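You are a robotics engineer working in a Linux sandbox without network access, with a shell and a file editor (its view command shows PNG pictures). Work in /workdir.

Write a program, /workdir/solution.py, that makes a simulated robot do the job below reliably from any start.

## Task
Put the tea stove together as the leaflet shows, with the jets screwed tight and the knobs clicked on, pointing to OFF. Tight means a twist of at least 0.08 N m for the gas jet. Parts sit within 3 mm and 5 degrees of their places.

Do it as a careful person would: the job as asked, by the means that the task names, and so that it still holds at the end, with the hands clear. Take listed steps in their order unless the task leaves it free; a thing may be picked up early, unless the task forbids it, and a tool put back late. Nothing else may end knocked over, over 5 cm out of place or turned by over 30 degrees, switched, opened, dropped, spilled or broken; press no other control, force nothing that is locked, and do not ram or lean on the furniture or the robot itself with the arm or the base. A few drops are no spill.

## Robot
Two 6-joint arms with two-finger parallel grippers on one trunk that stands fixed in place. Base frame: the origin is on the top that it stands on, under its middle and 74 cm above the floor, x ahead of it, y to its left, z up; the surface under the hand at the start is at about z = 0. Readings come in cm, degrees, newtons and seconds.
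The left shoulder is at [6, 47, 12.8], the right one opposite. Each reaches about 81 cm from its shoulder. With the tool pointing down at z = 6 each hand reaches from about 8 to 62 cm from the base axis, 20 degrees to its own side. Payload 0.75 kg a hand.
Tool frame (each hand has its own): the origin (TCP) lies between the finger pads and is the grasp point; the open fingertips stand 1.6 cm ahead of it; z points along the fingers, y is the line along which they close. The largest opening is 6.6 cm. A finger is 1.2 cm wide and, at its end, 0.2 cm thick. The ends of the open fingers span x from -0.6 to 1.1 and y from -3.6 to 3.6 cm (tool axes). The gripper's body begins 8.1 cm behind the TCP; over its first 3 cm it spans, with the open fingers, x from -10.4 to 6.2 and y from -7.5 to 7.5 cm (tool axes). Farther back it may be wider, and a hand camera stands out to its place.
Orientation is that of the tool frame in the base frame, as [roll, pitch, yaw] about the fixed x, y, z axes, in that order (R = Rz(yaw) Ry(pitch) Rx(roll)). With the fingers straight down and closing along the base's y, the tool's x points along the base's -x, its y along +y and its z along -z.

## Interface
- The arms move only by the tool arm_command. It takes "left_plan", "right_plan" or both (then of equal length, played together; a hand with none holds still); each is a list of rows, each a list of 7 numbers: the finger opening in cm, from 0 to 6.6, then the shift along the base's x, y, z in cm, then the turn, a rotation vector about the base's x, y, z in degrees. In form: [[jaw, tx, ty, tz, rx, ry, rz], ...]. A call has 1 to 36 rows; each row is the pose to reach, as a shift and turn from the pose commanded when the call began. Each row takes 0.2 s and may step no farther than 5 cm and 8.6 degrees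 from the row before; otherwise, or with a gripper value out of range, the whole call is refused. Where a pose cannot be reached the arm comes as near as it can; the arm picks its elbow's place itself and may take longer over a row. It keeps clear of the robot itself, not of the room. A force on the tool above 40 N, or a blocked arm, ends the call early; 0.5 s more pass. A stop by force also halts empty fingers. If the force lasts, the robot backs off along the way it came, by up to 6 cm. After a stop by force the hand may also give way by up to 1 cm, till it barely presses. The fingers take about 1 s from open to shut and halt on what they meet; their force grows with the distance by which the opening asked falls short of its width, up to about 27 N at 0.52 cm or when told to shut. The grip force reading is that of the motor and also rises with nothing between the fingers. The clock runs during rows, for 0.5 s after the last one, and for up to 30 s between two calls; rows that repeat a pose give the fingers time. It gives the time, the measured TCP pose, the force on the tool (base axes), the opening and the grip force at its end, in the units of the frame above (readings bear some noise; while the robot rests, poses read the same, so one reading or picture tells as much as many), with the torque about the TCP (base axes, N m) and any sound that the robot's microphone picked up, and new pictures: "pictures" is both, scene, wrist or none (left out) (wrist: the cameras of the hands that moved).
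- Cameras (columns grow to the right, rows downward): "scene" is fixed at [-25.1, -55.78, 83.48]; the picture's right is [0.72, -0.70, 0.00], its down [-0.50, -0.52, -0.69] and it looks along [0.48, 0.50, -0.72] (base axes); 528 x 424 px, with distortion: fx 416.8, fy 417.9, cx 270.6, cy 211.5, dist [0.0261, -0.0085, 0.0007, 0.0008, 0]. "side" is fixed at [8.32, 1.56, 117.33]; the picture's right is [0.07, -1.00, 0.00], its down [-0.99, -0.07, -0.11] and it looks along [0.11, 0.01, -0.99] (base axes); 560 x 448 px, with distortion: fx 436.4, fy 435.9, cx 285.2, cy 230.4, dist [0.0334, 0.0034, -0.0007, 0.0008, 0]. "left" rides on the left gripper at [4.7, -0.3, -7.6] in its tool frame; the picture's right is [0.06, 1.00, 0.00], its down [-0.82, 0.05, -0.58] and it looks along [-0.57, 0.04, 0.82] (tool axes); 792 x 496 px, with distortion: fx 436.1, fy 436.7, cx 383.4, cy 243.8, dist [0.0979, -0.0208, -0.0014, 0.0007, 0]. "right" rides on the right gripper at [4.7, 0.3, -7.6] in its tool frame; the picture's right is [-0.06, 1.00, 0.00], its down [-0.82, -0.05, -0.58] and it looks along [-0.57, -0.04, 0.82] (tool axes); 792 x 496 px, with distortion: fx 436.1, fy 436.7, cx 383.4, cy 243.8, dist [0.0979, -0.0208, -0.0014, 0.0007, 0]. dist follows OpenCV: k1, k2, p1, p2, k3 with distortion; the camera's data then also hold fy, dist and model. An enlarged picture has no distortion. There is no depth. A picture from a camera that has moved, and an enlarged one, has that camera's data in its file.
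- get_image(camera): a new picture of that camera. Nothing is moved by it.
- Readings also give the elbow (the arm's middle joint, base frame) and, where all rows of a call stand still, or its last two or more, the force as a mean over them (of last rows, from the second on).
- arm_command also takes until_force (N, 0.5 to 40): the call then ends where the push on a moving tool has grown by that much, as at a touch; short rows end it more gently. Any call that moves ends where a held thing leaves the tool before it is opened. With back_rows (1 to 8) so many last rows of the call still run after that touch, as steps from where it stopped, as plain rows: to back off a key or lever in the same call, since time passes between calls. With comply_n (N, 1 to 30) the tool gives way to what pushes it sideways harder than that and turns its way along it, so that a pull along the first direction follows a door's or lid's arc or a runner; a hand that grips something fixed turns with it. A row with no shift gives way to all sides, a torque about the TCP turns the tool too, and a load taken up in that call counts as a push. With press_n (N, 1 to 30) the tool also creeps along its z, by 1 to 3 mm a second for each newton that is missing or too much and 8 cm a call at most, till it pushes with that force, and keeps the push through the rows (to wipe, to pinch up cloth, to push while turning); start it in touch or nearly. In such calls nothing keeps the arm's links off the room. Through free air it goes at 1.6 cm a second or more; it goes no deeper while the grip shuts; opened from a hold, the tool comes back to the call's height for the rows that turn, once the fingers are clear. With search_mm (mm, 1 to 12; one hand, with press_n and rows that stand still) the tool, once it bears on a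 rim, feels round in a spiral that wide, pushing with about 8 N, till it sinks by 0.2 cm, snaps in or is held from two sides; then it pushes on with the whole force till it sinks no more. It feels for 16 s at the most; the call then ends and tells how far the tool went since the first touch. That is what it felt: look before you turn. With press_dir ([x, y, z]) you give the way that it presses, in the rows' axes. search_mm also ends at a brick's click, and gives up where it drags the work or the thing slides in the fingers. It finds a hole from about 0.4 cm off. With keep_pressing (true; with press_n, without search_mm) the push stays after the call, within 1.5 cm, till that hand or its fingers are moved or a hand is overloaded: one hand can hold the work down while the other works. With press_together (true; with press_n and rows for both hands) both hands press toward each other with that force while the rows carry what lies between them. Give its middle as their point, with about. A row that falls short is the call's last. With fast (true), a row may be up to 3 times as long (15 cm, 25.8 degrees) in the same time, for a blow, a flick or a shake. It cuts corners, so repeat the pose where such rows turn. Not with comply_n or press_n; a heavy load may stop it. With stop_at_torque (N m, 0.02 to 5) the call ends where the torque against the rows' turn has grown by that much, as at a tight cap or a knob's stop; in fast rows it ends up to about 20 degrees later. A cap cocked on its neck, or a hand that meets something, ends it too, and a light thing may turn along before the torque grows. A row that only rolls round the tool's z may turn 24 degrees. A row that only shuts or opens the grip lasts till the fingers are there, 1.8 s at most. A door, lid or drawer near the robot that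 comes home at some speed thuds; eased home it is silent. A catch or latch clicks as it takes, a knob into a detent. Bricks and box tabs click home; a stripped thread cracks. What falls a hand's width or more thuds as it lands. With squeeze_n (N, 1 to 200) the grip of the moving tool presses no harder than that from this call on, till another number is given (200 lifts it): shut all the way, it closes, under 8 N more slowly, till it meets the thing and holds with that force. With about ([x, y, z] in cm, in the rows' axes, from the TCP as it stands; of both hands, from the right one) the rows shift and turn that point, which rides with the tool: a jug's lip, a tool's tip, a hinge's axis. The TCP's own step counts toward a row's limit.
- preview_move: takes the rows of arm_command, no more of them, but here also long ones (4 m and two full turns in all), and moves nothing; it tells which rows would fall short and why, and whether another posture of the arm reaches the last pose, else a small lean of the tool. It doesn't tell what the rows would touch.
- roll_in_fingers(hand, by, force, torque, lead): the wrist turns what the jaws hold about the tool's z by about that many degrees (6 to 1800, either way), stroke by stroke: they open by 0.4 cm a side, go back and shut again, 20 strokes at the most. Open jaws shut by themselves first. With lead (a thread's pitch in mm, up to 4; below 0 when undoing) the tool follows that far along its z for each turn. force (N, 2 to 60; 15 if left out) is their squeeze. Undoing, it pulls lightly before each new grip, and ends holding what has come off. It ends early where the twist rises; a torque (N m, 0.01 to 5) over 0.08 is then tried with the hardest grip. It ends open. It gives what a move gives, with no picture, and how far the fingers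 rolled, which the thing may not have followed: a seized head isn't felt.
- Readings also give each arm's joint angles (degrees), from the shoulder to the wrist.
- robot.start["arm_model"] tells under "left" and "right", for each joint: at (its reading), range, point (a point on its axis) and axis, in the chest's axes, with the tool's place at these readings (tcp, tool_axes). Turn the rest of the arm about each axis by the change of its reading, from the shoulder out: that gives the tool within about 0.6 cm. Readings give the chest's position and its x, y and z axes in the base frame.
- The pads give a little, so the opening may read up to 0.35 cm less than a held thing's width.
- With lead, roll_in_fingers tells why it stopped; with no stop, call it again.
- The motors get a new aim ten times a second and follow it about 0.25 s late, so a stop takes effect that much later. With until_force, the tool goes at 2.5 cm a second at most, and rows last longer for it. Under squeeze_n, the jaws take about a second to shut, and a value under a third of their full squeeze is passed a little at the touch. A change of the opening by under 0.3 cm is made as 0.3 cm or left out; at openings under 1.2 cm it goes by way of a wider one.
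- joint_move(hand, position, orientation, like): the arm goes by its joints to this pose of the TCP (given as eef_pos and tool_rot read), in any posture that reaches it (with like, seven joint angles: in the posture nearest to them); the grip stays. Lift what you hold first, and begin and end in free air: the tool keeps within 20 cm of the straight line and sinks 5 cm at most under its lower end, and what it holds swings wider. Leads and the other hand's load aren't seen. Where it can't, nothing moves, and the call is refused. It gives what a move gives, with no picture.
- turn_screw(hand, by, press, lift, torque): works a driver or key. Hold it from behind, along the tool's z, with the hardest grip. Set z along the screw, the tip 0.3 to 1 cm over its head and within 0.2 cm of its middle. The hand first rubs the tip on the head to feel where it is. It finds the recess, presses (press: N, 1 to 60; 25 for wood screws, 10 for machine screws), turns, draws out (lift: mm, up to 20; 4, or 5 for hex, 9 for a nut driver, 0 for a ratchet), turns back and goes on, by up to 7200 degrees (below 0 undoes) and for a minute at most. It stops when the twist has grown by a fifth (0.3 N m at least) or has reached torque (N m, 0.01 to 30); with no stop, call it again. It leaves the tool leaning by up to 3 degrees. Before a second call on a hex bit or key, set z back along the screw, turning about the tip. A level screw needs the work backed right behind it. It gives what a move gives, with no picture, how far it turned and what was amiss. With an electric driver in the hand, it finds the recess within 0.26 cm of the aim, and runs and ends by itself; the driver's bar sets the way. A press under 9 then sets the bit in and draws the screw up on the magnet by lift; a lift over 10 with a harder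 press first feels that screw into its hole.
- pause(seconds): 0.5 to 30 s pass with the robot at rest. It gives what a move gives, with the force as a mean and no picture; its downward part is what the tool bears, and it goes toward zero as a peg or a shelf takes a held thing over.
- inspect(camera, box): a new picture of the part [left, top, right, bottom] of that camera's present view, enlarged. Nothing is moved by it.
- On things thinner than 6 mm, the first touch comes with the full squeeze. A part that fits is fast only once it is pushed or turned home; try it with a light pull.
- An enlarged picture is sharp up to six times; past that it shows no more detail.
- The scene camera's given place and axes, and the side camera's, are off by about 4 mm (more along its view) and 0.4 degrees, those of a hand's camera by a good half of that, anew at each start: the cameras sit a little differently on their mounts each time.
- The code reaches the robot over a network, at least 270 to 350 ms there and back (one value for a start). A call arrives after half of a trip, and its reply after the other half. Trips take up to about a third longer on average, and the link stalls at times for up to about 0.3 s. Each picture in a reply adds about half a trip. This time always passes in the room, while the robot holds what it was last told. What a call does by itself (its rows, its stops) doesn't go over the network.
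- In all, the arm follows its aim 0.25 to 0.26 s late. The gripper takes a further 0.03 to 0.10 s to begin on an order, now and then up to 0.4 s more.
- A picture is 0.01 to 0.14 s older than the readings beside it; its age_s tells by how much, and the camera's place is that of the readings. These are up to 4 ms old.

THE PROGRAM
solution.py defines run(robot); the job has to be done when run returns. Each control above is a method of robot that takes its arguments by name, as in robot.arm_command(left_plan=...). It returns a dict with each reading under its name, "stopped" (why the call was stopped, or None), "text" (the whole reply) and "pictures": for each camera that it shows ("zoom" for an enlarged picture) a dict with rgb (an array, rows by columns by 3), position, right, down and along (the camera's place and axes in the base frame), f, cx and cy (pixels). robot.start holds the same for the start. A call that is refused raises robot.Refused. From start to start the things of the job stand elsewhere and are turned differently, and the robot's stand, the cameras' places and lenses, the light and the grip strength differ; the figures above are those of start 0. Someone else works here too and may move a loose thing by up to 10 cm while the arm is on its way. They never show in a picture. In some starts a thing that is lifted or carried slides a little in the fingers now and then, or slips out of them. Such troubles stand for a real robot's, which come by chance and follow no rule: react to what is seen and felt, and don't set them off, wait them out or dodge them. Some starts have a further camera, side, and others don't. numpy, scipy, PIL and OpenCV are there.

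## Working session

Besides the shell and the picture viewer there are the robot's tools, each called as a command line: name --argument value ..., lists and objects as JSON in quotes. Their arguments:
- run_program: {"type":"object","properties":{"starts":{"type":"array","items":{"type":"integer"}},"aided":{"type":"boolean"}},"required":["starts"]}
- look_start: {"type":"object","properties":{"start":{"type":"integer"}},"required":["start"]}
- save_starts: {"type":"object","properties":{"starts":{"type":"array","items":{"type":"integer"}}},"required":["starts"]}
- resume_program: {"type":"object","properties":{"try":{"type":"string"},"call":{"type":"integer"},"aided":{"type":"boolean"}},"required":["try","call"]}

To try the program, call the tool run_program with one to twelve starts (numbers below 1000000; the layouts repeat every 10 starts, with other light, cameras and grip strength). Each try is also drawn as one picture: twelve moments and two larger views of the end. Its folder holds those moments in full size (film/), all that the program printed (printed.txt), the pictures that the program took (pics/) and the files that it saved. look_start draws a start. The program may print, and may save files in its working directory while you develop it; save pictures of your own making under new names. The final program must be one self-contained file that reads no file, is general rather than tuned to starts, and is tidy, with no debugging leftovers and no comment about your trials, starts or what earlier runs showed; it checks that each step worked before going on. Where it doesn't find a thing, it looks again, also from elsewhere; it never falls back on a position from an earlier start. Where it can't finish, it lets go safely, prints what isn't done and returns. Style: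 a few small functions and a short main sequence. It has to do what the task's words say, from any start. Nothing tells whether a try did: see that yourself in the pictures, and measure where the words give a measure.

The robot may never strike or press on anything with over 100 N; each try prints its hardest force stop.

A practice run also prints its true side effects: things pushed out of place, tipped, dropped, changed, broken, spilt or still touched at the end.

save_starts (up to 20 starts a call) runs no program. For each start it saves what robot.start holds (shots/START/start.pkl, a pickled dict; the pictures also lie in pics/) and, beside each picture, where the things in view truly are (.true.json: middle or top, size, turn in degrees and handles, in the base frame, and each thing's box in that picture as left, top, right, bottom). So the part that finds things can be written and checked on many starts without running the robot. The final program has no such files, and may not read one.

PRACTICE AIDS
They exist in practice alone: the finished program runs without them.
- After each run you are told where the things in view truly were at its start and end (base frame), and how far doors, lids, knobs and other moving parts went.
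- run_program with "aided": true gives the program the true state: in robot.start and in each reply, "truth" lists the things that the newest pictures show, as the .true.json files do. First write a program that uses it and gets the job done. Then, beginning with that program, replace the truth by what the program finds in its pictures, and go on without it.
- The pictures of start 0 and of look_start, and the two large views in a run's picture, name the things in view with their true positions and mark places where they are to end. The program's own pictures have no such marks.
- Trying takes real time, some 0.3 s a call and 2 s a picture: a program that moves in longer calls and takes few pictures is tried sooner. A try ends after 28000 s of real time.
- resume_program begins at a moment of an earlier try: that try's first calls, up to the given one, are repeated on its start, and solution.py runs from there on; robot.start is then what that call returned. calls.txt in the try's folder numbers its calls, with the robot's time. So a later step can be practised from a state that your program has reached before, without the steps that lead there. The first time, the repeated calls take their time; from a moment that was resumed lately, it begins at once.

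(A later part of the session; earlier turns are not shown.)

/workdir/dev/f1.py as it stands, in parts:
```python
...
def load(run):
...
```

```bash
cd /workdir; cat src/40_arm.py src/50_calib.py src/60_bench.py
```

```text
# ---------------------------------------------------------------- arms

WRIST = 20  # from the wrist's axes to the tool


def rows_for(step, shift, turn):
    """How many rows a step needs, if a row may shift and turn so far."""
    return int(max(norm(step[:3]) / shift, norm(step[3:]) / turn)) + 1


class Arm:
    """One arm. Poses going in and out are true ones: the readings, corrected by calibration."""

    JOINTS = [0, 1, 3, 4, 5, 6]
    ERROR_SPREAD = np.array([4] * 6 + [.25] * 3 + [.3] * 3 + [1] * 3 + [1] * 3)

    def __init__(self, robot, name):
        self.robot, self.name, self.side = robot, name, 1 if name == "left" else -1
        start, model = robot.start, robot.start["arm_model"][name]
        self.home, self.limits, points, axes = (np.array(model[key], float)[self.JOINTS]
                                                for key in ("at", "range", "point", "axis"))
        self.points, self.axes = points + start["chest position"], axes / norm(axes, axis=1, keepdims=True)
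        self.home_tool = pose(np.add(model["tcp"], start["chest position"]),
                              Rotation.from_matrix(np.array(model["tool_axes"]).T).as_rotvec(degrees=True))
        self.shoulder, self.clockwise = self.points[1], np.sign(self.axes[5] @ self.home_tool[:3, 2])
        self.errors, self.sightings, self.mount = np.zeros(18), [], np.eye(4)
        self.read(start)
        self.mount = inv(self.chain(self.joints)[0]) @ given_camera(start["pictures"][name])
        self.jaw = min(self.opening, 6.6)
        self.aim, self.lead = self.joints.copy(), np.zeros(6)
        self.held, self.rest = None, hand_pose(self.shoulder + (21, 0, 17), 0)

    def chain(self, joints):
        """The tool's pose as the motors reckon it, its Jacobian, and where the joints are."""
        frame, axes, points = np.eye(4), [], []
        for axis, point, angle in zip(self.axes, self.points, joints - self.home):
            axes.append(frame[:3, :3] @ axis)
            points.append(moved(frame, point))
            turn = pose(turn=axis * angle)
            turn[:3, 3] = point - turn[:3, :3] @ point
            frame = frame @ turn
        tool = frame @ self.home_tool
        return tool, np.c_[np.radians(np.cross(axes, tool[:3, 3] - np.array(points))), axes].T, points

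    def solve(self, tool, joints):
        """The joints near the given ones that reach a pose, and by how much they miss it."""
        for _ in range(30):
            reached, jacobian, _ = self.chain(joints)
            miss = gap(reached, tool)
            if norm(miss) < 2e-3:
                break
            step = np.linalg.solve(jacobian.T @ jacobian + 1e-4 * np.eye(6), jacobian.T @ miss)
            joints = joints + step * min(1, 25 / (abs(step).max() + 1e-9))
        return joints, norm(miss)

    def true_poses(self, joints, errors=None):
        """Tool and camera, given the errors of joint zeros, camera mount and base."""
        e = self.errors if errors is None else errors
        tool = pose(e[12:15], e[15:]) @ self.chain(joints + e[:6])[0]
        return tool, tool @ self.mount @ pose(e[6:9], e[9:12])

    def joints_for(self, tool, near):
        joints, miss = self.solve(inv(pose(self.errors[12:15], self.errors[15:])) @ tool, near + self.errors[:6])
        return joints - self.errors[:6], miss

    def read(self, reply):
        turn = Rotation.from_euler("xyz", reply[self.name + "_tool_rot"], degrees=True).as_rotvec(degrees=True)
        rough = np.array(reply[self.name + "_joint angles"], float)[self.JOINTS]
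        joints, miss = self.solve(pose(reply[self.name + "_eef_pos"], turn), rough)
        self.joints = joints if miss < .01 and abs(joints - rough).max() < 1.5 else rough
        self.tool, self.camera = self.true_poses(self.joints)
        self.opening, self.force = reply[self.name + "_width"], np.array(reply[self.name + "_wrist_force"])
        self.reply = reply

    def play(self, joints):
        """How far each joint's aim has to lead the joint before friction lets it turn."""
        reach = 30.6 * np.sin(np.radians(joints[1] + 11)) + 30 * np.sin(np.radians(joints[1] + joints[2]))
        return np.array([.13, .1 + .013 * reach, .42, .19, .18, .03])

    def call(self, control, **arguments):
        try:
            self.read(control(**arguments))
        except self.robot.Refused as refusal:
            raise Trouble(f"a move of the {self.name} arm was refused: {refusal}") from refusal

    def sync(self):
        """State the aim outright. Moves are relative, and the robot shifts its own aim at a stop."""
        tool = self.chain(self.aim)[0]
        self.call(self.robot.joint_move, hand=self.name, position=tool[:3, 3].tolist(), like=np.insert(self.aim, 2, 0).tolist(),
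                  orientation=Rotation.from_matrix(tool[:3, :3]).as_euler("xyz", degrees=True).tolist())

    def send(self, aims, rest=0, **options):
        """One call that leads the motors' aims through these joint angles."""
        start = self.chain(self.aim)[0]
        rows = [[float(self.jaw), *map(float, gap(start, self.chain(aim)[0]))] for aim in aims]
        self.call(self.robot.arm_command, **{self.name + "_plan": rows + rows[-1:] * rest}, **options)
        self.aim = aims[-1]
        if self.reply["stopped"]:
            self.aim, self.lead = self.joints.copy(), np.zeros(6)
            if any(words in self.reply["stopped"] for words in ("passed its limit", "blocked", "left the tool")):
                raise Trouble(f"the {self.name} arm stopped: {self.reply['stopped']}")

    def follow(self, tools):
        """Go through these poses, one a row, taking up each joint's play where it turns back."""
        joints, aims = self.joints, [self.aim]
        bias = self.aim - self.joints - self.lead
        for tool in tools:
            before, (joints, miss) = joints, self.joints_for(tool, joints)
            if miss > .3 or joints[2] < 15:  # beyond the stretched arm
                joints = before
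            self.lead = np.clip(self.lead + 4 * (joints - before), -self.play(joints), self.play(joints))
            step = gap(self.chain(aims[-1])[0], self.chain(joints + bias + self.lead)[0])
            aims += list(np.linspace(aims[-1], joints + bias + self.lead, rows_for(step, 4.5, 8) + 1)[1:])
        for first in range(1, len(aims), 22):
            self.send(aims[first:first + 22])
        if "out of reach" in self.reply["text"]:
            self.aim = self.joints.copy()

    def line(self, goal, pace=1.5):
        step = gap(self.tool, goal)
        count = rows_for(step, pace, 4)
        self.follow([shifted(self.tool, step * k / count) for k in range(1, count + 1)])

    def nudge(self, goal):
        """One small step to a pose, which lets a slight error of turn be."""
        step, joints, lead, aim = gap(self.tool, goal), self.joints, self.lead, self.aim
        step[3:] -= np.clip(step[3:], -.6, .6)
        self.follow([shifted(self.tool, step)])
        turned, play = self.joints - joints, self.play(joints)
        lead = lead + self.aim - aim - turned
        self.lead = np.clip(np.where((abs(turned) > .1) & (turned * lead > 0), np.sign(turned), lead), -play, play)

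    def settle(self, goal, tolerance=.08):
        for move in [self.line] + [self.nudge] * 6:
            if (abs(gap(self.tool, goal)) * (1, 1, .5, .05, .05, .05)).max() < tolerance:
                break
            move(goal)

    def advance(self, goal, way=DOWN, force=8, snug=0.0, beyond=0.0):
        """Step along a way to a pose or beyond, until something pushes back or snaps in; tell how far is left.

        Over the last stretch, where a part is snug in its seat, the seat steers it.
        """
        left, pushes, slack = gap(self.tool, goal)[:3] @ way, [], self.aim - self.joints
        for _ in range(70):
            step = min(np.clip((left - snug) / 3, .15, .4), left + beyond)
            if step < .05:
                break
            self.nudge(shifted(self.tool, way * step) if snug and left < snug else shifted(goal, way * (step - left)))
            left = gap(self.tool, goal)[:3] @ way
            push = -self.force @ way - (np.median(pushes[-4:]) if pushes else -self.force @ way)
            if push > force or any(word in self.reply["text"] for word in ("snap", "out of reach")):
                self.send([self.joints + slack])
                break
            if len(pushes) < 2 or push < 2 and left > snug:
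                pushes.append(-self.force @ way)
                slack = self.aim - self.joints
        return gap(self.tool, goal)[:3] @ way

    def click_in(self):
        """Feel for the hole under what is held and press it home; tell whether it snapped in."""
        slack = self.aim - self.joints
        self.send([self.aim], rest=5, press_n=28, search_mm=3)
        NOTE("search", [l for l in self.reply["text"].split("\n") if not l.startswith(("left", "right", "chest", "time"))], self.force)
        snapped, self.aim = "snap" in self.reply["text"], self.joints + slack
        self.sync()
        return snapped

    @property
    def rolled(self):
        """The last joint's angle, counted clockwise about the fingers; the arms are mirror images."""
        return self.joints[5] * self.clockwise

    def roll(self, angle, pace, **options):
        """Turn the last joint alone, by pace degrees a row; the others keep their aims, also at a stop."""
        self.sync()
        aim, lead, goal = self.aim, self.lead, np.r_[self.aim[:5], angle * self.clockwise]
        self.send(np.linspace(aim, goal, int(abs(goal[5] - aim[5]) / pace) + 2)[1:], **options)
        self.aim, self.lead = np.r_[aim[:5], self.aim[5]], lead

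    def grip(self, opening):
        self.jaw = opening
        self.send([self.aim], rest=2)

    def polar(self, tool):
        """Bearing and distance from the shoulder, height, yaw against the bearing, and lean."""
        out = tool[:2, 3] - self.shoulder[:2]
        yaw = heading(tool[:2, 1]) - 90
        lean = turn_of(inv(hand_pose((0, 0, 0), yaw)) @ tool)
        return np.r_[heading(out), norm(out), tool[2, 3], wrapped(yaw - heading(out)), lean]

    def from_polar(self, values):
        bearing, distance, height, yaw = values[:4]
        place = self.shoulder[:2] + distance * flat(0, 0, 0, bearing)[:2, 0]
        return hand_pose((*place, height), bearing + yaw) @ pose(turn=values[4:])

    def arc(self, start, end):
        """Poses that lead round the shoulder from one polar pose to another, easing in and out."""
        change = end - start
        length = norm([np.radians(change[0]) * max(start[1], end[1]), change[1], change[2]])
        turn = max(abs(change[0] + change[3]), abs(change[3])) + norm(change[4:])
        count = int(max(length / 2.4, turn / 4.8)) + 2
        ease = np.cumsum(np.minimum(1, np.minimum(np.arange(count) + 1, count - np.arange(count)) / 3))
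        return [self.from_polar(start + change * share) for share in ease / ease[-1]]

    def swing(self, goal):
        self.follow(self.arc(self.polar(self.tool), self.polar(goal)))

    def strain(self, tools):
        """How awkward each of these poses is: without end where it is out of reach or at a joint's limit."""
        across, along = tools[..., :3, 1], tools[..., :3, 2]
        wrist = tools[..., :3, 3] - WRIST * along - self.shoulder
        span, out = norm(wrist, axis=-1), norm(wrist[..., :2], axis=-1)
        outward = wrist * (1, 1, 0) / out[..., None]
        slope = (np.arctan2(wrist[..., 2], out) - np.arccos(np.minimum(span / 60.6, 1)))[..., None]
        forearm = outward * np.cos(slope) - DOWN * np.sin(slope)
        hinge = np.cross(forearm, along)
        bend = (hinge * np.cross(outward, DOWN)).sum(axis=-1)
        roll = np.degrees(np.arccos(np.clip((hinge * across).sum(axis=-1) / (norm(hinge, axis=-1) + 1e-9), -1, 1)))
        able = (span < 60.1) & (out > 13) & (bend > .2) & ((forearm * along).sum(axis=-1) > -.5) & (roll < 160)
        return np.where(able, (roll / 110) ** 2 + (span / 55) ** 16 + (16 / out) ** 4 + 2 * (1 - bend) ** 2, np.inf)

    def aimed(self, target, yaw, lean, distance):
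        """The pose in which the camera looks at a target from a distance, with yaw against the bearing."""
        tool = hand_pose((0, 0, 0), heading(target[:2] - self.shoulder[:2]) + yaw, lean)
        return shifted(tool, target - moved(tool @ self.mount, np.array([0, -.22, 1]) * distance))

    def look(self, rest=1):
        self.send([self.aim], rest=rest, pictures="wrist")
        return View(self.reply["pictures"][self.name], self.camera).without([(fingers(self.opening), self.tool)], 5)

    def learn(self, stove, fit):
        """Refit the arm's errors, given one more fit of the stove made about the tool's pose."""
        camera = stove @ inv(fit.pose) @ self.camera
        spread = 4 * inv(fit.weight) + np.diag([.04] * 3 + [.08] * 3) ** 2
        self.sightings.append((self.joints, camera, np.linalg.cholesky(inv(spread)).T))

        def misses(errors):
            rows = [errors / self.ERROR_SPREAD]
            for joints, seen, whiten in self.sightings:
                tool, expected = self.true_poses(joints, errors)
                off = inv(tool) @ seen @ inv(expected) @ tool
                rows.append(whiten @ np.r_[off[:3, 3], turn_of(off)])
            return np.concatenate(rows)

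        self.errors = least_squares(misses, self.errors, loss="soft_l1", f_scale=2, x_scale=self.ERROR_SPREAD,
                                    diff_step=None, ftol=1e-4).x
        self.read(self.reply)




def sight_stove(arm, view, stove, doubt):
    """Fit the stove in a hand's view; doubt is how many degrees the hand may be off."""
    spread = np.array([.3] * 3 + [1] * 3) * doubt
    if doubt < 1:
        return Fit(view, STOVE, stove, spread, (12, 8, 5, 3, 2), arm.tool)
    fits = []
    for turn in (0, 3, -3, 6, -6):
        guess = slid(view, STOVE, shifted(stove, np.r_[0, 0, 0, 0, 0, turn]), 70)[1]
        fits.append(Fit(view, STOVE, guess, spread, (20, 14, 9, 6, 4, 3, 2), arm.tool))
        if fits[-1].quality > .8:
            break
    return max(fits, key=lambda fit: fit.quality)


def calibrate(arm, stove):
    """Learn the arm's errors from views of the stove in many postures."""
    for side, yaw, lean, distance in ((3, 0, 0, 33), (3, 70, 0, 28), (3, 0, 35, 42), (7, -70, 0, 28), (7, -50, 25, 24),
                                      (7, 0, -15, 25), (7, 50, 25, 24), (9, 0, 0, 18)):
        goal = arm.aimed(moved(stove, (0, side * arm.side, TOP)), yaw, lean, distance)
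        inward = (arm.shoulder - goal[:3, 3]) * (1, 1, 0)
        drawn = [shifted(goal, inward * share) for share in np.arange(0, .4, .03)]
        arm.swing(drawn[np.isfinite(arm.strain(np.array(drawn))).argmax()])
        fit = sight_stove(arm, arm.look(), stove, 5 if len(arm.sightings) < 3 else 1.5)
        if fit.quality > .65 and fit.count > 100:
            arm.learn(stove, fit)
    if len(arm.sightings) < 5:
        raise Trouble(f"the {arm.name} hand cannot see the stove well enough")


# ---------------------------------------------------------------- the bench

class Bench:
    """The arms, and what is known of the table: the stove, the loose parts and the seated ones."""

    def __init__(self, arms, stove):
        self.arms, self.stove, self.loose, self.seated = arms, stove, [], []
        self.mishaps = []  # tool poses in which the present step went wrong

    def note(self, view):
        """Take in the loose parts that a view shows. Of two in one place, the better seen one stays."""
        view = view.without([(STOVE_BODY, self.stove)] + [(part.kind.shape, part.pose) for part in self.seated])
        for new in spot_parts(view, KINDS):
            rivals = [old for old in self.loose if norm(old.middle - new.middle) < 2.2]
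            least = .8 if new.middle[0] > self.stove[0, 3] + 19 else .6  # the leaflet shows pictures of parts
            if new.quality > max([least] + [old.quality for old in rivals]) and new.middle[0] < self.stove[0, 3] + 27:
                self.loose = [old for old in self.loose if old not in rivals] + [new]


class Room:
    """Tells how far points are from the things on the table, each taken as a set of upright columns."""

    CELL, CORNER = .3, np.array([-20, -80])

    def __init__(self, bench, but=None):
        x, y = np.float32(np.mgrid[:360, :534] * self.CELL + self.CORNER[:, None, None])
        columns = [(0, 0, 6, 5.3), (-1, 0, 99, 3.4)]
        for arm in bench.arms:
            columns += [(*arm.shoulder[:2], 9, 11.3), (*arm.shoulder[:2], 17, 7)]
        for part in bench.loose + bench.seated:
            if part is not but:
                columns += [(*moved(part.pose, (u, v, top))[:2], moved(part.pose, (u, v, top))[2] + radius * np.sin(np.radians(tilt_of(part.pose))), radius)
                            for u, v, top, radius in part.kind.bulk]
        local = abs(moved(inv(bench.stove), np.dstack([x, y, 0 * x])))
        self.levels = {TOP + .1: np.float32(np.maximum(local[..., 0] - 10.2, local[..., 1] - 17.1))}
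        for u, v, top, radius in columns:
            level = np.ceil(top * 2 - .3) / 2
            self.levels[level] = np.minimum(self.levels.get(level, 99), np.hypot(x - float(u), y - float(v)) - radius)
        self.middle, self.mishaps = bench.stove[1, 3], bench.mishaps
        self.leaflet = max([bench.stove[0, 3] + 19] + [part.middle[0] + 2.5 for part in bench.loose
                                                       if abs(part.middle[1] - self.middle) < 20])

    def clearance(self, frames, points):
        """The least distance to anything, for each pose of a set of points."""
        x, y, z = np.float32(np.moveaxis(frames[:, :3, :3] @ points.T + frames[:, :3, 3:], 1, 0))
        cells = tuple(np.clip((values - start) / self.CELL + .5, 0, last).astype(int)
                      for values, start, last in zip((x, y), self.CORNER, (359, 533)))
        least = np.minimum(70 - abs(y), np.maximum(self.leaflet + .3 * z - x, abs(y - self.middle) - 36))
        for top, distances in self.levels.items():
            least = np.minimum(least, np.maximum(distances[cells], z - top))
        return least.min(axis=1)


def effort(arm, room, tools, opening, lift=3):
    """How awkward it is for an arm to come down to each of these poses."""
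    cost = np.full(tools.shape[:-2], np.inf)
    able = (abs(tools[..., 2, 1]) < .12) & (tools[..., 2, 2] < -.62)
    low, above, high = (arm.strain(raised(tools[able], height)) for height in (0, lift, 3 * lift))
    cost[able] = np.maximum(low, above) + np.minimum(high, 6) / 2
    able = np.isfinite(cost)
    fingertips, body = (room.clearance(tools[able], points) for points in hand_points(opening))
    cost[able] += (4 * (1 - tools[able][:, 2, 2] ** 2) + 15 * np.exp(-3 * fingertips)
                   + np.where(body > .2, 80 * np.exp(-1.6 * body), np.inf))
    for tool in room.mishaps:
        cost[able] += 6 * np.exp(-norm((tools[able] - tool) * (1, 1, 1, .2), axis=(1, 2)) ** 2)
    return cost


def free_places(room, kind):
    """Poses on the table in which a part could be set down for a new grip."""
    spots = np.array([flat(x, y) for x in range(13, 54, 4) for y in range(-44, 45, 4)])
    rests = [flat(0, 0, 0, yaw) for yaw in range(0, 360 // kind.turns, 45)]
    if kind is JET:
        rests += [lying(0, 0, yaw) for yaw in range(0, 360, 45)]
    places = (spots[:, None] @ rests).reshape(-1, 4, 4)
    return places[room.clearance(places, np.vstack([kind.points[::5], (0, 0, 0)])) > 1.8]


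def plan(bench, part, seat):
    """The first move on the easiest way of a part to its seat: the arm, its grasp, and where the part goes."""
    kind, room = part.kind, Room(bench, part)
    places = np.array([part.pose, seat, *free_places(room, kind)])
    holds = kind.spins @ np.array(kind.seating + kind.carrying)[:, None]
    costs = np.array([[effort(arm, room, places[:, None] @ hold, kind.opening(hold[0])) for hold in holds]
                      for arm in bench.arms]).swapaxes(1, 2)
    costs[:, 1] = [seat_effort(arm, room, kind, seat, holds) for arm in bench.arms]
    costs[:, 1, len(kind.seating):] = np.inf
    best = costs.min(axis=3)
    to_go = np.where(np.arange(len(places)) == 1, 0, np.inf)
    for _ in range(3):
        onward = (best + to_go[:, None]).min(axis=1)
        to_go[2:] = np.minimum(to_go, (best + onward[:, None]).min(axis=(0, 2)) + 5)[2:]
    total = best[:, :1] + best + to_go[:, None] + .03 * norm(places[:, :3, 3] - part.middle, axis=1)[:, None]
    arm, place, grasp = np.unravel_index(total.argmin(), total.shape)
    if not np.isfinite(total.min()):
        raise Trouble(f"the {kind.name} is out of reach")
    return bench.arms[arm], holds[grasp, costs[arm, 0, grasp].argmin()], seat if place == 1 else places[place]


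def seat_effort(arm, room, kind, seat, holds):
    """The effort of each hold for putting a part into its seat, where only the fingers come close to things."""
    if kind is PAN:
        return np.maximum(*(effort(arm, room, seat @ flat(-back, 0) @ holds, kind.opening()) for back in (1, kind.entry + 1)))
    wobble = 200 * norm(holds[..., :2, 2], axis=-1) if kind is JET else 0  # a leaning wrist levers at the thread
    return effort(arm, room, raised(seat @ holds, 1), kind.opening(), 2) + wobble


def travel(bench, arm, goal):
    """Rise as far as needed, go across, if need be by way of the middle of the arm's range, and come down."""
    for other in bench.arms:
        if other is not arm and apart(other.tool, other.rest) > 5 and goal is not arm.rest:
            travel(bench, other, other.rest)
    room, points = Room(bench), np.vstack(hand_points(max(arm.jaw, arm.opening)))
    if arm.held:
        points = np.vstack([points, moved(arm.held.pose, arm.held.kind.points[::5])])
    start, end = arm.polar(arm.tool), arm.polar(goal)
    inward = [np.r_[np.clip(values[0] * -arm.side, -10, 60) * -arm.side, np.clip(values[1], 30, 42), values[2:]]
              for values in (start, end)]
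    options = []
    for stops in ([start, end], [start, *inward, end]):
        for height in np.arange(min(start[2], end[2]), 36, 1.5):
            lifted = [np.r_[stop[:2], max(stop[2], height), stop[3:]] for stop in stops]
            options.append((height + 3 * len(stops), lifted))
    best, path = np.inf, None
    for cost, stops in sorted(options, key=lambda option: option[0]):
        if cost < best:
            tools = np.array([tool for a, b in zip(stops, stops[1:]) for tool in arm.arc(a, b)])
            cost += 25 * max(0, 2.2 - room.clearance(tools, points).min()) + 40 * np.isinf(arm.strain(tools)).mean() ** .3
            if cost < best:
                best, path = cost, tools
    if path[0, 2, 3] > arm.tool[2, 3] + 1:
        arm.line(raised(arm.tool, path[0, 2, 3] - arm.tool[2, 3]))
    arm.follow(path)
    arm.sync()
    arm.line(goal)


def look_at(bench, target, distance, arm=None):
    """A view of a point from the easiest place at that distance."""
    arm = arm or min(bench.arms, key=lambda arm: norm(arm.shoulder - target))
    room = Room(bench)
    tools = np.array([arm.aimed(target, yaw, lean, distance) for yaw in range(-120, 121, 20) for lean in range(-45, 31, 15)])
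    sight = moved(arm.mount, np.linspace((0, 0, 0), np.array([0, -.22, 1]) * (distance - 3.5), 20))
    cost = (effort(arm, room, tools, 6.6, 0) + 6 * np.exp(-room.clearance(tools, sight))
            + 6 * (1 + (tools @ arm.mount)[:, 2, 2]) + 9 * np.exp(-room.clearance(tools, hand_points(6.6)[0]) / 2))
    arm.jaw = 6.6
    travel(bench, arm, tools[cost.argmin()])
    return arm.look()


def survey(bench, distance):
    """Look all over the table."""
    for arm in bench.arms:
        for x, y in ((24, 52), (42, 52), (52, 32), (52, 10), (34, 30), (15, 27), (17, 5)):
            bench.note(look_at(bench, np.array([x, y * arm.side, 0.]), distance, arm))
```

```bash
cd /workdir; cat src/70_skills.py; cat dev/devtools.py; cat dev/v1.py; cat nn.sh states.sh
```

```text
# ---------------------------------------------------------------- handling parts

TWIST = .085   # N m, that a jet has to withstand
JET_HELD = 1.2  # a narrower grip has lost the jet
THREAD = 900   # a jet that sticks before it has turned so far is not home


def look_again(bench, part, distance):
    """The part as it lies now, seen from a distance at its old place; or another of its kind, or None."""
    view = look_at(bench, part.middle, distance)
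    bench.loose = [other for other in bench.loose if other is not part]
    known = list(bench.loose)
    bench.note(view)
    fresh = [new for new in bench.loose if new.kind is part.kind and all(norm(new.middle - old.middle) > 2.2 for old in known)]
    if fresh:
        return min(fresh, key=lambda new: norm(new.middle - part.middle))
    fit = fit_again(view, part)
    NOTE("again", view, [(part.kind.shape, fit.pose)], fit, gap(part.pose, fit.pose))
    if fit.quality > .7 and fit.share > .6:
        bench.loose.append(Part(part.kind, fit.pose, fit.quality))
        return bench.loose[-1]
    return None


def locate(bench, kind, seat):
    """The loose part of a kind that is nearest to a seat, as seen just now."""
    distances = [27, 40, 34]
    for _ in range(8):
        known = [part for part in bench.loose if part.kind is kind]
        if known:
            old = min(known, key=lambda part: abs(part.middle[1] - 3 * seat[1, 3] + 2 * bench.stove[1, 3]) - 60 * part.quality)
            near = 20 + 1.5 * kind.bulk[0][3]
            part = look_again(bench, old, near)
            if not part and (part := look_again(bench, old, 36)):
                part = look_again(bench, part, near + 5)
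            if part:
                return part
        elif distances:
            survey(bench, distances.pop())
    print(f"No {kind.name} was found.")
    return None


def pick(bench, arm, part, grasp):
    """Take a part from where it rests."""
    kind = part.kind
    arm.jaw = kind.opening(grasp)
    travel(bench, arm, raised(part.pose @ grasp, 3.2))
    view = arm.look()
    fit = fit_again(view, part)
    NOTE("pick", view, [(kind.shape, fit.pose)], fit, gap(part.pose, fit.pose))
    if fit.quality < .55:
        raise Trouble(f"the {kind.name} is not where it was")
    part.pose = fit.pose
    goal = part.pose @ grasp
    arm.settle(raised(goal, 2.2))
    if arm.advance(goal) > .4:
        raise Trouble(f"the fingers met something on the way to the {kind.name}")
    arm.grip(0)
    NOTE("gripped", arm.opening, gap(arm.tool, goal))
    if not -.5 < arm.opening - kind.span(grasp) < .25:
        raise Trouble(f"the fingers missed the {kind.name}")
    bench.loose.remove(part)
    arm.held = Part(kind, inv(arm.tool) @ part.pose)
    arm.line(raised(arm.tool, 2), .5)


def measure_held(arm, view):
    """Find how the held part sits in the fingers."""
    shape, pads = arm.held.kind.shape, arm.tool @ pose((.3, 0, 1))
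    guess = arm.tool @ arm.held.pose
    fit = Fit(view, shape, guess, (.4, .2, .4, 1, 2, 3), (14, 9, 5, 3, 2), pads)
    if fit.quality < .7:
        guesses = [slid(view, shape, pads @ pose(turn=(0, turn, 0)) @ inv(pads) @ guess, 60)[1] for turn in range(-24, 25, 8)]
        fit = max([fit] + [Fit(view, shape, guess, (.6, .2, .6, 2, 8, 5), (20, 14, 9, 5, 3, 2), pads) for guess in guesses],
                  key=lambda fit: fit.quality)
    NOTE("held", view, [(shape, fit.pose)], fit, gap(arm.held.pose, inv(arm.tool) @ fit.pose))
    if fit.quality > .45:
        arm.held.pose = inv(arm.tool) @ fit.pose


def seat_in_view(bench, arm, view, seat, hiding):
    """Where a seat lies, as the stove shows in this view."""
    view = view.without(hiding + [(part.kind.shape, part.pose) for part in bench.seated], 6)
    fit = sight_stove(arm, view, bench.stove, .8)
    NOTE("stove", view, [(STOVE, fit.pose)], fit, gap(seat, fit.pose @ inv(bench.stove) @ seat))
    return fit.pose @ inv(bench.stove) @ seat if fit.quality > .5 else seat


def release(bench, arm):
    """Open the fingers and lift them clear; tell what they held."""
    part, arm.held = arm.held and Part(arm.held.kind, arm.tool @ arm.held.pose), None
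    bench.loose += [part] if part else []
    arm.grip(min(arm.opening + 1.5, 6.6))
    arm.line(raised(arm.tool, 3.5), .6)
    return part


def set_down(bench, arm, place):
    """Put the held part on the table."""
    kind = arm.held.kind
    tools = place @ kind.spins @ inv(arm.held.pose)
    place = place @ kind.spins[effort(arm, Room(bench), tools, arm.opening + 1.5).argmin()]
    travel(bench, arm, raised(place @ inv(arm.held.pose), 3))
    measure_held(arm, arm.look())
    goal = place @ inv(arm.held.pose)
    arm.settle(raised(goal, 1.5))
    left = arm.advance(goal, force=4, snug=.3, beyond=.5)
    NOTE("set down", left)
    return release(bench, arm)


def insert(bench, arm, seat):
    """Steer the held part into its seat, and let go of it once it is home."""
    kind, room = arm.held.kind, Room(bench)
    way = seat[:3, 0] if kind is PAN else DOWN
    costs = seat_effort(arm, room, kind, seat, kind.spins @ inv(arm.held.pose))
    seat, start = seat @ kind.spins[costs.argmin()], kind.entry + .9
    travel(bench, arm, raised(shifted(seat, -way * start), 3) @ inv(arm.held.pose))
    for _ in range(4):
        for above in (1.2, 0):
            view = arm.look()
            measure_held(arm, view)
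            if seat_effort(arm, room, kind, seat, inv(arm.held.pose)[None])[0] > costs.min() + 10:
                raise Trouble(f"the {kind.name} slid in the fingers")
            goal = seat_in_view(bench, arm, view, seat, [(kind.shape, arm.tool @ arm.held.pose)]) @ inv(arm.held.pose)
            arm.settle(raised(shifted(goal, -way * start), above))
        if bring_home(arm, goal, way):
            return release(bench, arm)
        arm.line(shifted(arm.tool, way * (gap(arm.tool, goal)[:3] @ way - start)), .4)
        arm.line(raised(shifted(goal, -way * start), 1.5), .6)
    raise Trouble(f"the {kind.name} does not go into its seat")


def bring_home(arm, goal, way):
    """Screw on, click on, slide in or lower the held part, as its kind needs; tell whether it got there."""
    kind = arm.held.kind
    if kind is JET:
        return arm.advance(goal, way, 4, kind.entry - .15, 1) < .5 and screw_in(arm, goal @ arm.held.pose)
    if kind is KNOB:
        arm.advance(goal, way, 4, kind.entry - .15, 1)
        return arm.click_in()
    if kind is PAN:
        return arm.advance(goal, way, 7, .4, 1) < .4
    if arm.advance(raised(goal, .1), way, 7) > .2:
        return False
    arm.settle(raised(goal, .08))
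    NOTE("lowered", gap(arm.tool, goal))
    return True


def stroke(arm):
    """Turn the jet clockwise as far as the wrist goes; tell whether it withstood the twist twice in one place."""
    stop = -np.inf
    while arm.rolled < 150 and arm.opening > JET_HELD:
        arm.roll(155, 12, stop_at_torque=TWIST)
        NOTE("  twist", arm.rolled, arm.opening, bool(arm.reply["stopped"]))
        if arm.reply["stopped"] and arm.rolled - stop < 35 and arm.opening > JET_HELD:
            return True
        stop = arm.rolled
    return False


def regrip(arm, centred):
    """Let go of the jet on its stud, roll the wrist back, and take hold again."""
    def centre(height=0):
        arm.settle(raised(centred, height) @ flat(0, 0, 0, heading((inv(centred) @ arm.tool)[:, 0])), .14)

    height = 0 if arm.opening > JET_HELD else 2.5
    if height:  # the jet has slid out sideways and is beside the fingers
        arm.line(raised(arm.tool, height), .5)
    arm.grip(3)
    centre(height)
    arm.roll(-155, 22)
    centre(height)
    centre()
    arm.grip(0)
    NOTE("  shut", gap(arm.tool, centred)[:3], arm.opening)


def screw_in(arm, seat):
    """Turn the held jet in strokes of the wrist till it is tight; tell whether its thread took."""
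    centred = shifted(arm.tool, moved(seat, (0, 0, .85)) - moved(arm.tool, (0, 0, FINGERTIP)))
    arm.nudge(raised(arm.tool, -.2))
    turned = 0
    for _ in range(12):
        before, firm = arm.rolled, False
        with suppress(Trouble):
            firm = stroke(arm)
        turned += arm.rolled - before
        NOTE("stroke", arm.rolled - before, firm, gap(arm.tool, centred)[:3], arm.opening)
        if firm and turned > THREAD:
            return True
        with suppress(Trouble):
            regrip(arm, centred)
        if turned > 2 * THREAD and arm.opening > JET_HELD:
            with suppress(Trouble):  # it spins freely on the stud, or it is home and the fingers slip: a pull tells
                arm.line(raised(arm.tool, 3), .4)
            return arm.opening < JET_HELD
    raise Trouble("the gas jet came off its stud")


def is_seated(bench, arm, part, seat):
    """Look whether a part that was just let go sits in its seat."""
    kind = part.kind
    shape, target = (kind.shape[1:], moved(seat, (-1, 0, 2))) if kind is PAN else (kind.shape, part.middle)
    for distance in (15, 20):
        view = look_at(bench, target, distance + 1.5 * kind.bulk[0][3], arm)
        fit = Fit(view, shape, part.pose, (.4, .4, .3, 4, 4, 6), (14, 9, 5, 3, 2), flat(*target))
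        off = inv(seat_in_view(bench, arm, view, seat, [(shape, fit.pose)])) @ fit.pose
        NOTE("check", view, [(shape, fit.pose)], fit, np.r_[off[:3, 3], turn_of(off)])
        turned = abs(wrapped(heading(off[:, 0]), 360 / kind.turns)) * (kind.turns <= 4)
        if fit.quality > .5 and abs(off[:3, 3]).max() < .3 and turned < 4 and (kind is PAN or tilt_of(off) < 5):
            return True
    part.pose = fit.pose
    return False


def free_hand(bench, arm):
    """After trouble, let go safely: what is still held goes on the table, what is lost is noted for a search."""
    with suppress(Trouble):
        if arm.held and arm.opening > .3:
            places = free_places(Room(bench), arm.held.kind)
            costs = effort(arm, Room(bench), places @ inv(arm.held.pose), arm.opening + 1.5)
            set_down(bench, arm, places[costs.argmin()])
    if arm.held and arm.opening <= .3:
        arm.held.pose = inv(arm.tool) @ flat(*arm.tool[:2, 3])
    with suppress(Trouble):
        if arm.held or arm.jaw < 6.6:
            release(bench, arm)


def install(bench, kind, seat):
    """Bring a part of a kind into its seat, by way of the table where it needs a new grip; tell whether it is there."""
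    part, bench.mishaps = None, []
    for _ in range(12):
        try:
            part = part or locate(bench, kind, seat)
            if not part:
                break
            arm, grasp, place = plan(bench, part, seat)
            NOTE("plan", kind.name, arm.name, part.middle, arm.polar(part.pose @ grasp), "seat" if place is seat else place[:3, 3])
            pick(bench, arm, part, grasp)
            part = insert(bench, arm, seat) if place is seat else set_down(bench, arm, place)
            if place is seat and (kind is JET or is_seated(bench, arm, part, seat)):
                bench.loose.remove(part)
                bench.seated.append(Part(kind, seat))
                return True
        except Trouble as trouble:
            print(f"Trying again, as {trouble}.")
            NOTE("RETRY", trouble)
            part = None
            for arm in bench.arms:
                bench.mishaps.append(arm.tool)
                free_hand(bench, arm)
    return False


def steps(stove):
    """The leaflet's steps, as kinds of part and their seats."""
    for kinds, spots, height, yaw in ((JET, BURNERS, PLATE, 0), (CUP, BURNERS, PLATE, 0), (CROWNS, BURNERS, 7.72, 0),
                                      (CAPS, BURNERS, 9.12, 0), (SUPPORT, BURNERS, TOP, 45), (KNOB, SPINDLES, TOP + .1, 0)):
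        for size, spot in spots.items():
            yield kinds[size] if isinstance(kinds, dict) else kinds, stove @ flat(*spot, height, yaw)
    yield PAN, stove @ flat(-10, 0, .3)


def get_ready(robot):
    """Find the stove, calibrate both arms on it, and find the parts."""
    arms = [Arm(robot, name) for name in ("left", "right")]
    for arm in arms:
        arm.sync()
        arm.swing(raised(arm.tool, max(0, 24 - arm.tool[2, 3])))
        arm.swing(arm.rest)
    views = [View(robot.get_image(camera=name)["pictures"][name]) for name in ("side", "scene") if name in robot.start["pictures"]]
    fit = max(map(find_stove, views), key=lambda fit: fit.quality)
    bench = Bench(arms, flat(*fit.pose[:2, 3], 0, heading(fit.pose[:, 0])))
    for arm in arms:
        calibrate(arm, bench.stove)
        travel(bench, arm, arm.rest)
    survey(bench, 34)
    return bench
import pickle, json, glob, sys, os
def loadpic(path):
    path = path[:-4] if path.endswith('.png') else path
    c = {k: (np.array(v) if isinstance(v, list) else v) for k, v in json.load(open(path + '.json')).items()}
    c['rgb'] = cv2.imread(path + '.png')[:, :, ::-1].copy()
    return c
def draw(view, items, sc=1, mask=True, crop=None):
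    im = cv2.resize(np.clip(view.rgb[:, :, ::-1], 0, 255).astype(np.uint8), None, fx=sc, fy=sc, interpolation=cv2.INTER_CUBIC).copy()
    if mask:
        for c in cv2.findContours(view.hidden, cv2.RETR_LIST, cv2.CHAIN_APPROX_SIMPLE)[0]:
            cv2.polylines(im, [(c * sc).astype(np.int32)], True, (255, 200, 0), 1)
    for shape, frame in items:
        rim, px, n, con, _ = view.edge_points(shape, frame)
        if not len(rim): continue
        e, w = view.nearest_edges(px, n, con, 2)
        for p, ee, ww in zip(px, e, w):
            q = ((p + .5) * sc - .5) * 16
            cv2.circle(im, (int(q[0]), int(q[1])), 18, (0, 255, 0) if ww > .4 and norm(ee - p) < 1.5 else (255, 0, 255), -1, cv2.LINE_AA, 4)
    return im
np.set_printoptions(precision=2, suppress=True, linewidth=200)
def rectify(view, frame, ax, ay, xs, ys, cell, grid=1):
    X, Y = np.meshgrid(np.arange(xs[0], xs[1], cell), np.arange(ys[0], ys[1], cell * np.sign(ys[1] - ys[0])))
    P = np.zeros(X.shape + (3,)); P[..., ax] = X; P[..., ay] = Y
    im = np.clip(view.sample(view.pixels(moved(frame, P)))[:, :, ::-1], 0, 255).astype(np.uint8).copy()
    o = im.copy()
    for x in np.arange(np.ceil(xs[0] / grid) * grid, xs[1], grid):
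        u = int(round((x - xs[0]) / cell)); cv2.line(o, (u, 0), (u, 9999), (0, 255, 255), 1); cv2.putText(im, '%g' % x, (u, 12), 0, .4, (255, 255, 0)); cv2.putText(o, '%g' % x, (u, 12), 0, .4, (255, 255, 0))
    for y in np.arange(np.ceil(min(ys) / grid) * grid, max(ys), grid):
        u = int(round(abs(y - ys[0]) / cell)); cv2.line(o, (0, u), (9999, u), (0, 255, 255), 1); cv2.putText(im, '%g' % y, (0, u), 0, .4, (255, 255, 0)); cv2.putText(o, '%g' % y, (0, u), 0, .4, (255, 255, 0))
    return cv2.addWeighted(im, .7, o, .3, 0)
def scatter(x, y, c, title, size=(300, 230), ylim=None):
    im = np.full((size[1], size[0], 3), 255, np.uint8)
    if len(x) < 2: return im
    (x0, x1), (y0, y1) = np.percentile(x, (0.5, 99.5)), ylim or np.percentile(y, (0.5, 99.5))
    U = lambda v: int(10 + (v - x0) / (x1 - x0 + 1e-9) * (size[0] - 20)); V = lambda v: int(size[1] - 16 - (v - y0) / (y1 - y0 + 1e-9) * (size[1] - 36))
    cv2.line(im, (U(0), 0), (U(0), 999), (200, 200, 200)); cv2.line(im, (0, V(0)), (999, V(0)), (200, 200, 200))
    col = cv2.applyColorMap(((c - c.min()) / (np.ptp(c) + 1e-9) * 255).astype(np.uint8)[:, None], cv2.COLORMAP_JET)[:, 0]
    for a, b, k in zip(x, y, col): cv2.circle(im, (U(a), V(b)), 2, tuple(map(int, k)), -1)
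    cv2.putText(im, title, (3, 12), 0, .42, 0); cv2.putText(im, 'x %.2f..%.2f y %.2f..%.2f' % (x0, x1, y0, y1), (3, size[1] - 3), 0, .4, 0); cv2.rectangle(im, (0, 0), size, 0)
    return im
def run_views(R):
    """yield (step, view maker) of the hand pictures of a run, with calibrated cameras"""
    S = list({s['t']: s for s in pickle.load(open(R + '/steps.pkl', 'rb')) if s['arm'] in s['pics'] and s['t'] > 0}.values())
    F = sorted((f for f in glob.glob(R + '/pics/*.png') if f.endswith(('left.png', 'right.png')) and '/000_' not in f), key=lambda f: int(f.split('/')[-1].split('_')[0]))
    if len(F) != len(S): print('pictures', len(F), 'steps', len(S))
    for s, f in zip(S, F) if len(F) <= len(S) else zip(S, F[len(F) - len(S):]):
        yield s, (lambda s=s, f=f: View(loadpic(f), s['camera']).without([(fingers(s['opening']), s['tool'])], 5))
import sys
exec(open('lib.py').read()); exec(open('devtools.py').read())
P=np.array(list(map(float,sys.argv[2:5]))); ims=[]
for k,(s,mk) in enumerate(run_views('../runs/'+sys.argv[1])):
    d=moved(inv(s['camera']),P)
    if d[2]>0 and abs(d[0]/d[2])<.85 and abs(d[1]/d[2])<.55:
        v=mk(); px=v.pixels(P)
        im=draw(v,[]); cv2.circle(im,tuple(int(a) for a in px),50,(0,0,255),2); cv2.putText(im,'%d %s %.0f'%(k,s['arm'],s['t']),(10,40),0,1.2,(0,255,255),2); ims.append(cv2.resize(im,(396,248)))
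print(len(ims)); ims=ims[:12]
while len(ims)%4: ims.append(0*ims[0])
cv2.imwrite('/tmp/a.png',np.vstack([np.hstack(ims[i:i+4]) for i in range(0,len(ims),4)]))
#!/bin/bash
# nn.sh run from-state to-state [max lines]
sed -n "/STATE $2\$/,/STATE $3\$/p" runs/$1/notes.txt | grep -v -E " (seen|stove) " | cut -c1-${5:-190} | head -${4:-40}
#!/bin/bash
# list the checkpoints of a run with their call numbers
grep STATE runs/$1*/notes.txt | while read t s k; do echo "state $k t=$t call $(grep " $t s" runs/$1*/calls.txt | tail -1 | cut -d' ' -f1)"; done
```

```bash
cd /workdir; ls shots | tr '\n' ' '; ls shots/0 shots/0/pics 2>/dev/null; ls runs | tr '\n' ' '; python3 - <<'E'
import json,glob
for s in range(10):
    things={}
    for f in glob.glob(f'shots/{s}/pics/*.true.json'):
        d=json.load(open(f))
        L=d if isinstance(d,list) else d.get('things',d)
        for t in (L if isinstance(L,list) else L.values()):
            p=t.get('middle') or t.get('top')
            if p: things[(t['name'],round(p[0]),round(p[1]))]=1
    print(s,' '.join(f"{n.split()[-1][:4]}({x},{y})" for n,x,y in things))
E
```

```text
0 1 10 11 12 13 14 15 16 17 18 19 2 3 4 5 6 7 8 9 shots/0:
pics
start.pkl

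shots/0/pics:
000_left.json
000_left.png
000_left.true.json
000_right.json
000_right.png
000_right.true.json
000_scene.json
000_scene.png
000_scene.true.json
000_side.json
000_side.png
000_side.true.json
002_start0 003_start1 004_start0 005_start0 006_start3 007_start3 008_start0 009_start0 010_start0 011_start0 012_start1 013_start1 014_start1 015_start1 016_start1 017_start1 018_start1 019_start1 020_start1 021_start1 021_start4 022_start1 022_start4 023_start1 024_start1 025_start10 025_start12 025_start13 025_start14 025_start15 025_start16 026_start15 027_start0 028_start16 029_start16 030_start20 030_start21 030_start22 030_start23 030_start24 030_start25 030_start26 030_start27 030_start28 030_start29 031_start28 032_start28 033_start28 034_start20 034_start21 034_start22 034_start23 034_start24 034_start25 034_start26 034_start27 034_start28 034_start29 035_start30 035_start31 035_start32 035_start33 035_start34 035_start35 035_start36 035_start37 035_start38 035_start39 0 
1 
2 
3 
4 
5 
6 
7 
8 
9 
```

```bash
cd /workdir; head -c 900 shots/0/pics/000_side.true.json; echo; cat dev/p1.py
```

```text
{"time_s": 0.0, "things": [{"name": "pan support", "centre": [35.1, 32.7, 3.3], "size": [13.8, 13.8, 6.6], "yaw": -142.0, "tilt": 0, "foot_top_z": [0.0, 6.6], "box": [144, 140, 203, 197]}, {"name": "mixer cup", "centre": [9.7, 23.4, 1.5], "size": [4.5, 4.5, 3.0], "yaw": 100.0, "tilt": 0, "foot_top_z": [0.0, 3.0], "box": [192, 258, 210, 276]}, {"name": "large flame crown", "centre": [6.3, -32.3, 1.0], "size": [5.6, 5.6, 2.0], "yaw": 170.0, "tilt": 0, "foot_top_z": [0.0, 2.0], "box": [401, 284, 425, 306]}, {"name": "large burner cap", "centre": [22.5, 50.7, 0.9], "size": [5.6, 5.6, 1.8], "yaw": 11.0, "tilt": 0, "foot_top_z": [0.0, 1.8], "box": [93, 201, 115, 223]}, {"name":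 "pan support", "centre": [47.0, -26.6, 3.3], "size": [13.8, 13.8, 6.6], "yaw": 16.0, "tilt": 0, "foot_top_z": [0.0, 6.6], "box": [371, 114, 427, 170]}, {"name": "mixer cup", "centre": [26.1, -33.1, 1.5], "size": [4.5, 4
# offline planner test on the truth layouts
exec(open('lib.py').read()); exec(open('devtools.py').read())
import time, types
ST={0:(34.6,0),4:(34.6,0),1:(39.5,5),8:(39.5,5),2:(39.5,-5),3:(39.5,-5),7:(39.5,-5),9:(39.5,-5),5:(39.5,-10),6:(34.6,10)}
K={k.name:k for k in KINDS}
def part_of(t):
    k=K[t['name']]; x,y=t['centre'][:2]; w=t['yaw']
    return Part(k, lying(x,y,w+180) if k is JET else flat(x,y,0,w+90)@flat(-3.17,0) if k is PAN else flat(x,y,0,w+{KNOB:90,SUPPORT:45}.get(k,0)))
def bench_of(s):
    th={}
    for f in glob.glob(f'../shots/{s}/pics/*.true.json'):
        for t in json.load(open(f))['things']: th[tuple(t['centre'])]=t
    robot=types.SimpleNamespace(start=pickle.load(open(f'../shots/{s}/start.pkl','rb')))
    b=Bench([Arm(robot,n) for n in ('left','right')],flat(*ST[s%10])); b.loose=[part_of(t) for t in th.values() if t['name'] in K]
    return b
def simulate(b):
    out=[]
    for kind,seat in steps(b.stove):
        part=min([p for p in b.loose if p.kind is kind],key=lambda part: abs(part.middle[1] - 3 * seat[1, 3] + 2 * b.stove[1, 3])); o=''.join(w[:2] for w in kind.name.split())+':'
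        for n in range(5):
            t=time.time()
            try: arm,g,place=plan(b,part,seat)
            except Trouble as e: o+=' FAIL'; break
            room=Room(b,part); tool=(part.pose@g)[None]; f,bd=(room.clearance(tool,p)[0] for p in hand_points(kind.opening(g))); pol=arm.polar(tool[0])
            o+=' %s l%.0f y%.0f e%.0f'%(arm.name[0].upper(),-pol[5],pol[3],effort(arm,room,tool,kind.opening(g))[0])+(' f%.1f'%f if f<.8 else '')+(' b%.1f'%bd if bd<2 else '')+(' %.0fs'%(time.time()-t) if time.time()-t>2 else '')
            if place is seat: o+=' >e%.0f'%seat_effort(arm,room,kind,seat,kind.spins@g).min(); break
            o+=' >(%.0f,%.0f)'%tuple(place[:2,3]); part.pose=place
        b.loose.remove(part); b.seated.append(Part(kind,seat)); out.append(o)
    return out
if __name__=='__main__':
    for s in map(int,sys.argv[1:]): print(s,' | '.join(simulate(bench_of(s))))
```

```bash
cd /workdir; python3 - <<'E'
import json,glob
for s in range(20):
    things={}
    for f in glob.glob(f'shots/{s}/pics/*.true.json'):
        for t in json.load(open(f))['things']:
            p=t['centre']; things[(t['name'],round(p[0]),round(p[1]))]=1
    if s<10 or s==10: print(s,' '.join(f"{n.split()[-1][:3]}({x},{y})" for n,x,y in things))
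E
```

```text
0 sup(35,33) cup(10,23) cro(6,-32) cap(22,51) sup(47,-27) cup(26,-33) cro(8,12) cap(24,-24) pan(14,-4) jet(15,7) kno(29,19) jet(33,-32) kno(11,-15)
1 sup(49,32) cup(20,30) cro(17,-31) cap(54,47) sup(37,-29) cup(35,-47) cro(43,52) cap(20,-44) pan(19,0) jet(24,14) kno(33,30) jet(54,-16) kno(20,-15)
2 sup(45,21) cup(21,18) cro(32,-51) cap(43,42) sup(49,-38) cup(42,-56) cro(33,38) cap(32,-29) pan(18,-25) jet(25,7) kno(27,-6) jet(16,-4) kno(24,-14) lea(71,-9)
3 sup(45,24) cup(34,39) cro(17,-30) cap(24,6) sup(53,-36) cup(33,-32) cro(22,31) cap(24,-46) pan(17,-10) jet(19,18) kno(60,3) jet(27,-14) kno(20,-20)
4 sup(40,28) cup(13,19) cro(19,-31) cap(42,44) sup(41,-29) cup(38,-46) cro(29,51) cap(20,-17) pan(16,1) jet(17,13) kno(9,-15) jet(27,-34) kno(13,-23)
5 sup(52,23) cup(40,18) cro(9,-32) cap(20,13) sup(46,-40) cup(34,-55) cro(31,30) cap(23,-36) pan(10,-14) jet(22,3) kno(25,-12) jet(28,-41) kno(32,-30) lea(70,-18)
6 sup(42,42) cup(17,29) cro(9,-29) cap(21,50) sup(34,-17) cup(10,-4) cro(40,59) cap(45,-33) pan(18,7) jet(42,31) kno(48,23) jet(22,-15) kno(39,-44)
7 sup(48,26) cup(26,26) cro(21,-57) cap(32,45) sup(51,-40) cup(14,-30) cro(23,35) cap(34,-40) pan(20,-8) jet(26,13) kno(23,7) jet(16,2) kno(23,-31)
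8 sup(49,36) cup(27,39) cro(60,-33) cap(15,34) sup(41,-23) cup(18,6) cro(19,19) cap(43,-39) pan(26,-20) jet(37,43) kno(24,52) jet(36,-40) kno(26,-35)
9 sup(44,31) cup(29,40) cro(30,-54) cap(40,46) sup(51,-35) cup(53,-17) cro(25,2) cap(32,-30) pan(19,-31) jet(25,-4) kno(16,1) jet(34,-37) kno(21,-12) lea(72,7)
10 sup(35,33) cup(10,23) cro(6,-32) cap(22,51) sup(47,-27) cup(26,-33) cro(8,12) cap(24,-24) pan(14,-4) jet(15,7) kno(29,19) jet(33,-32) kno(11,-15)
```

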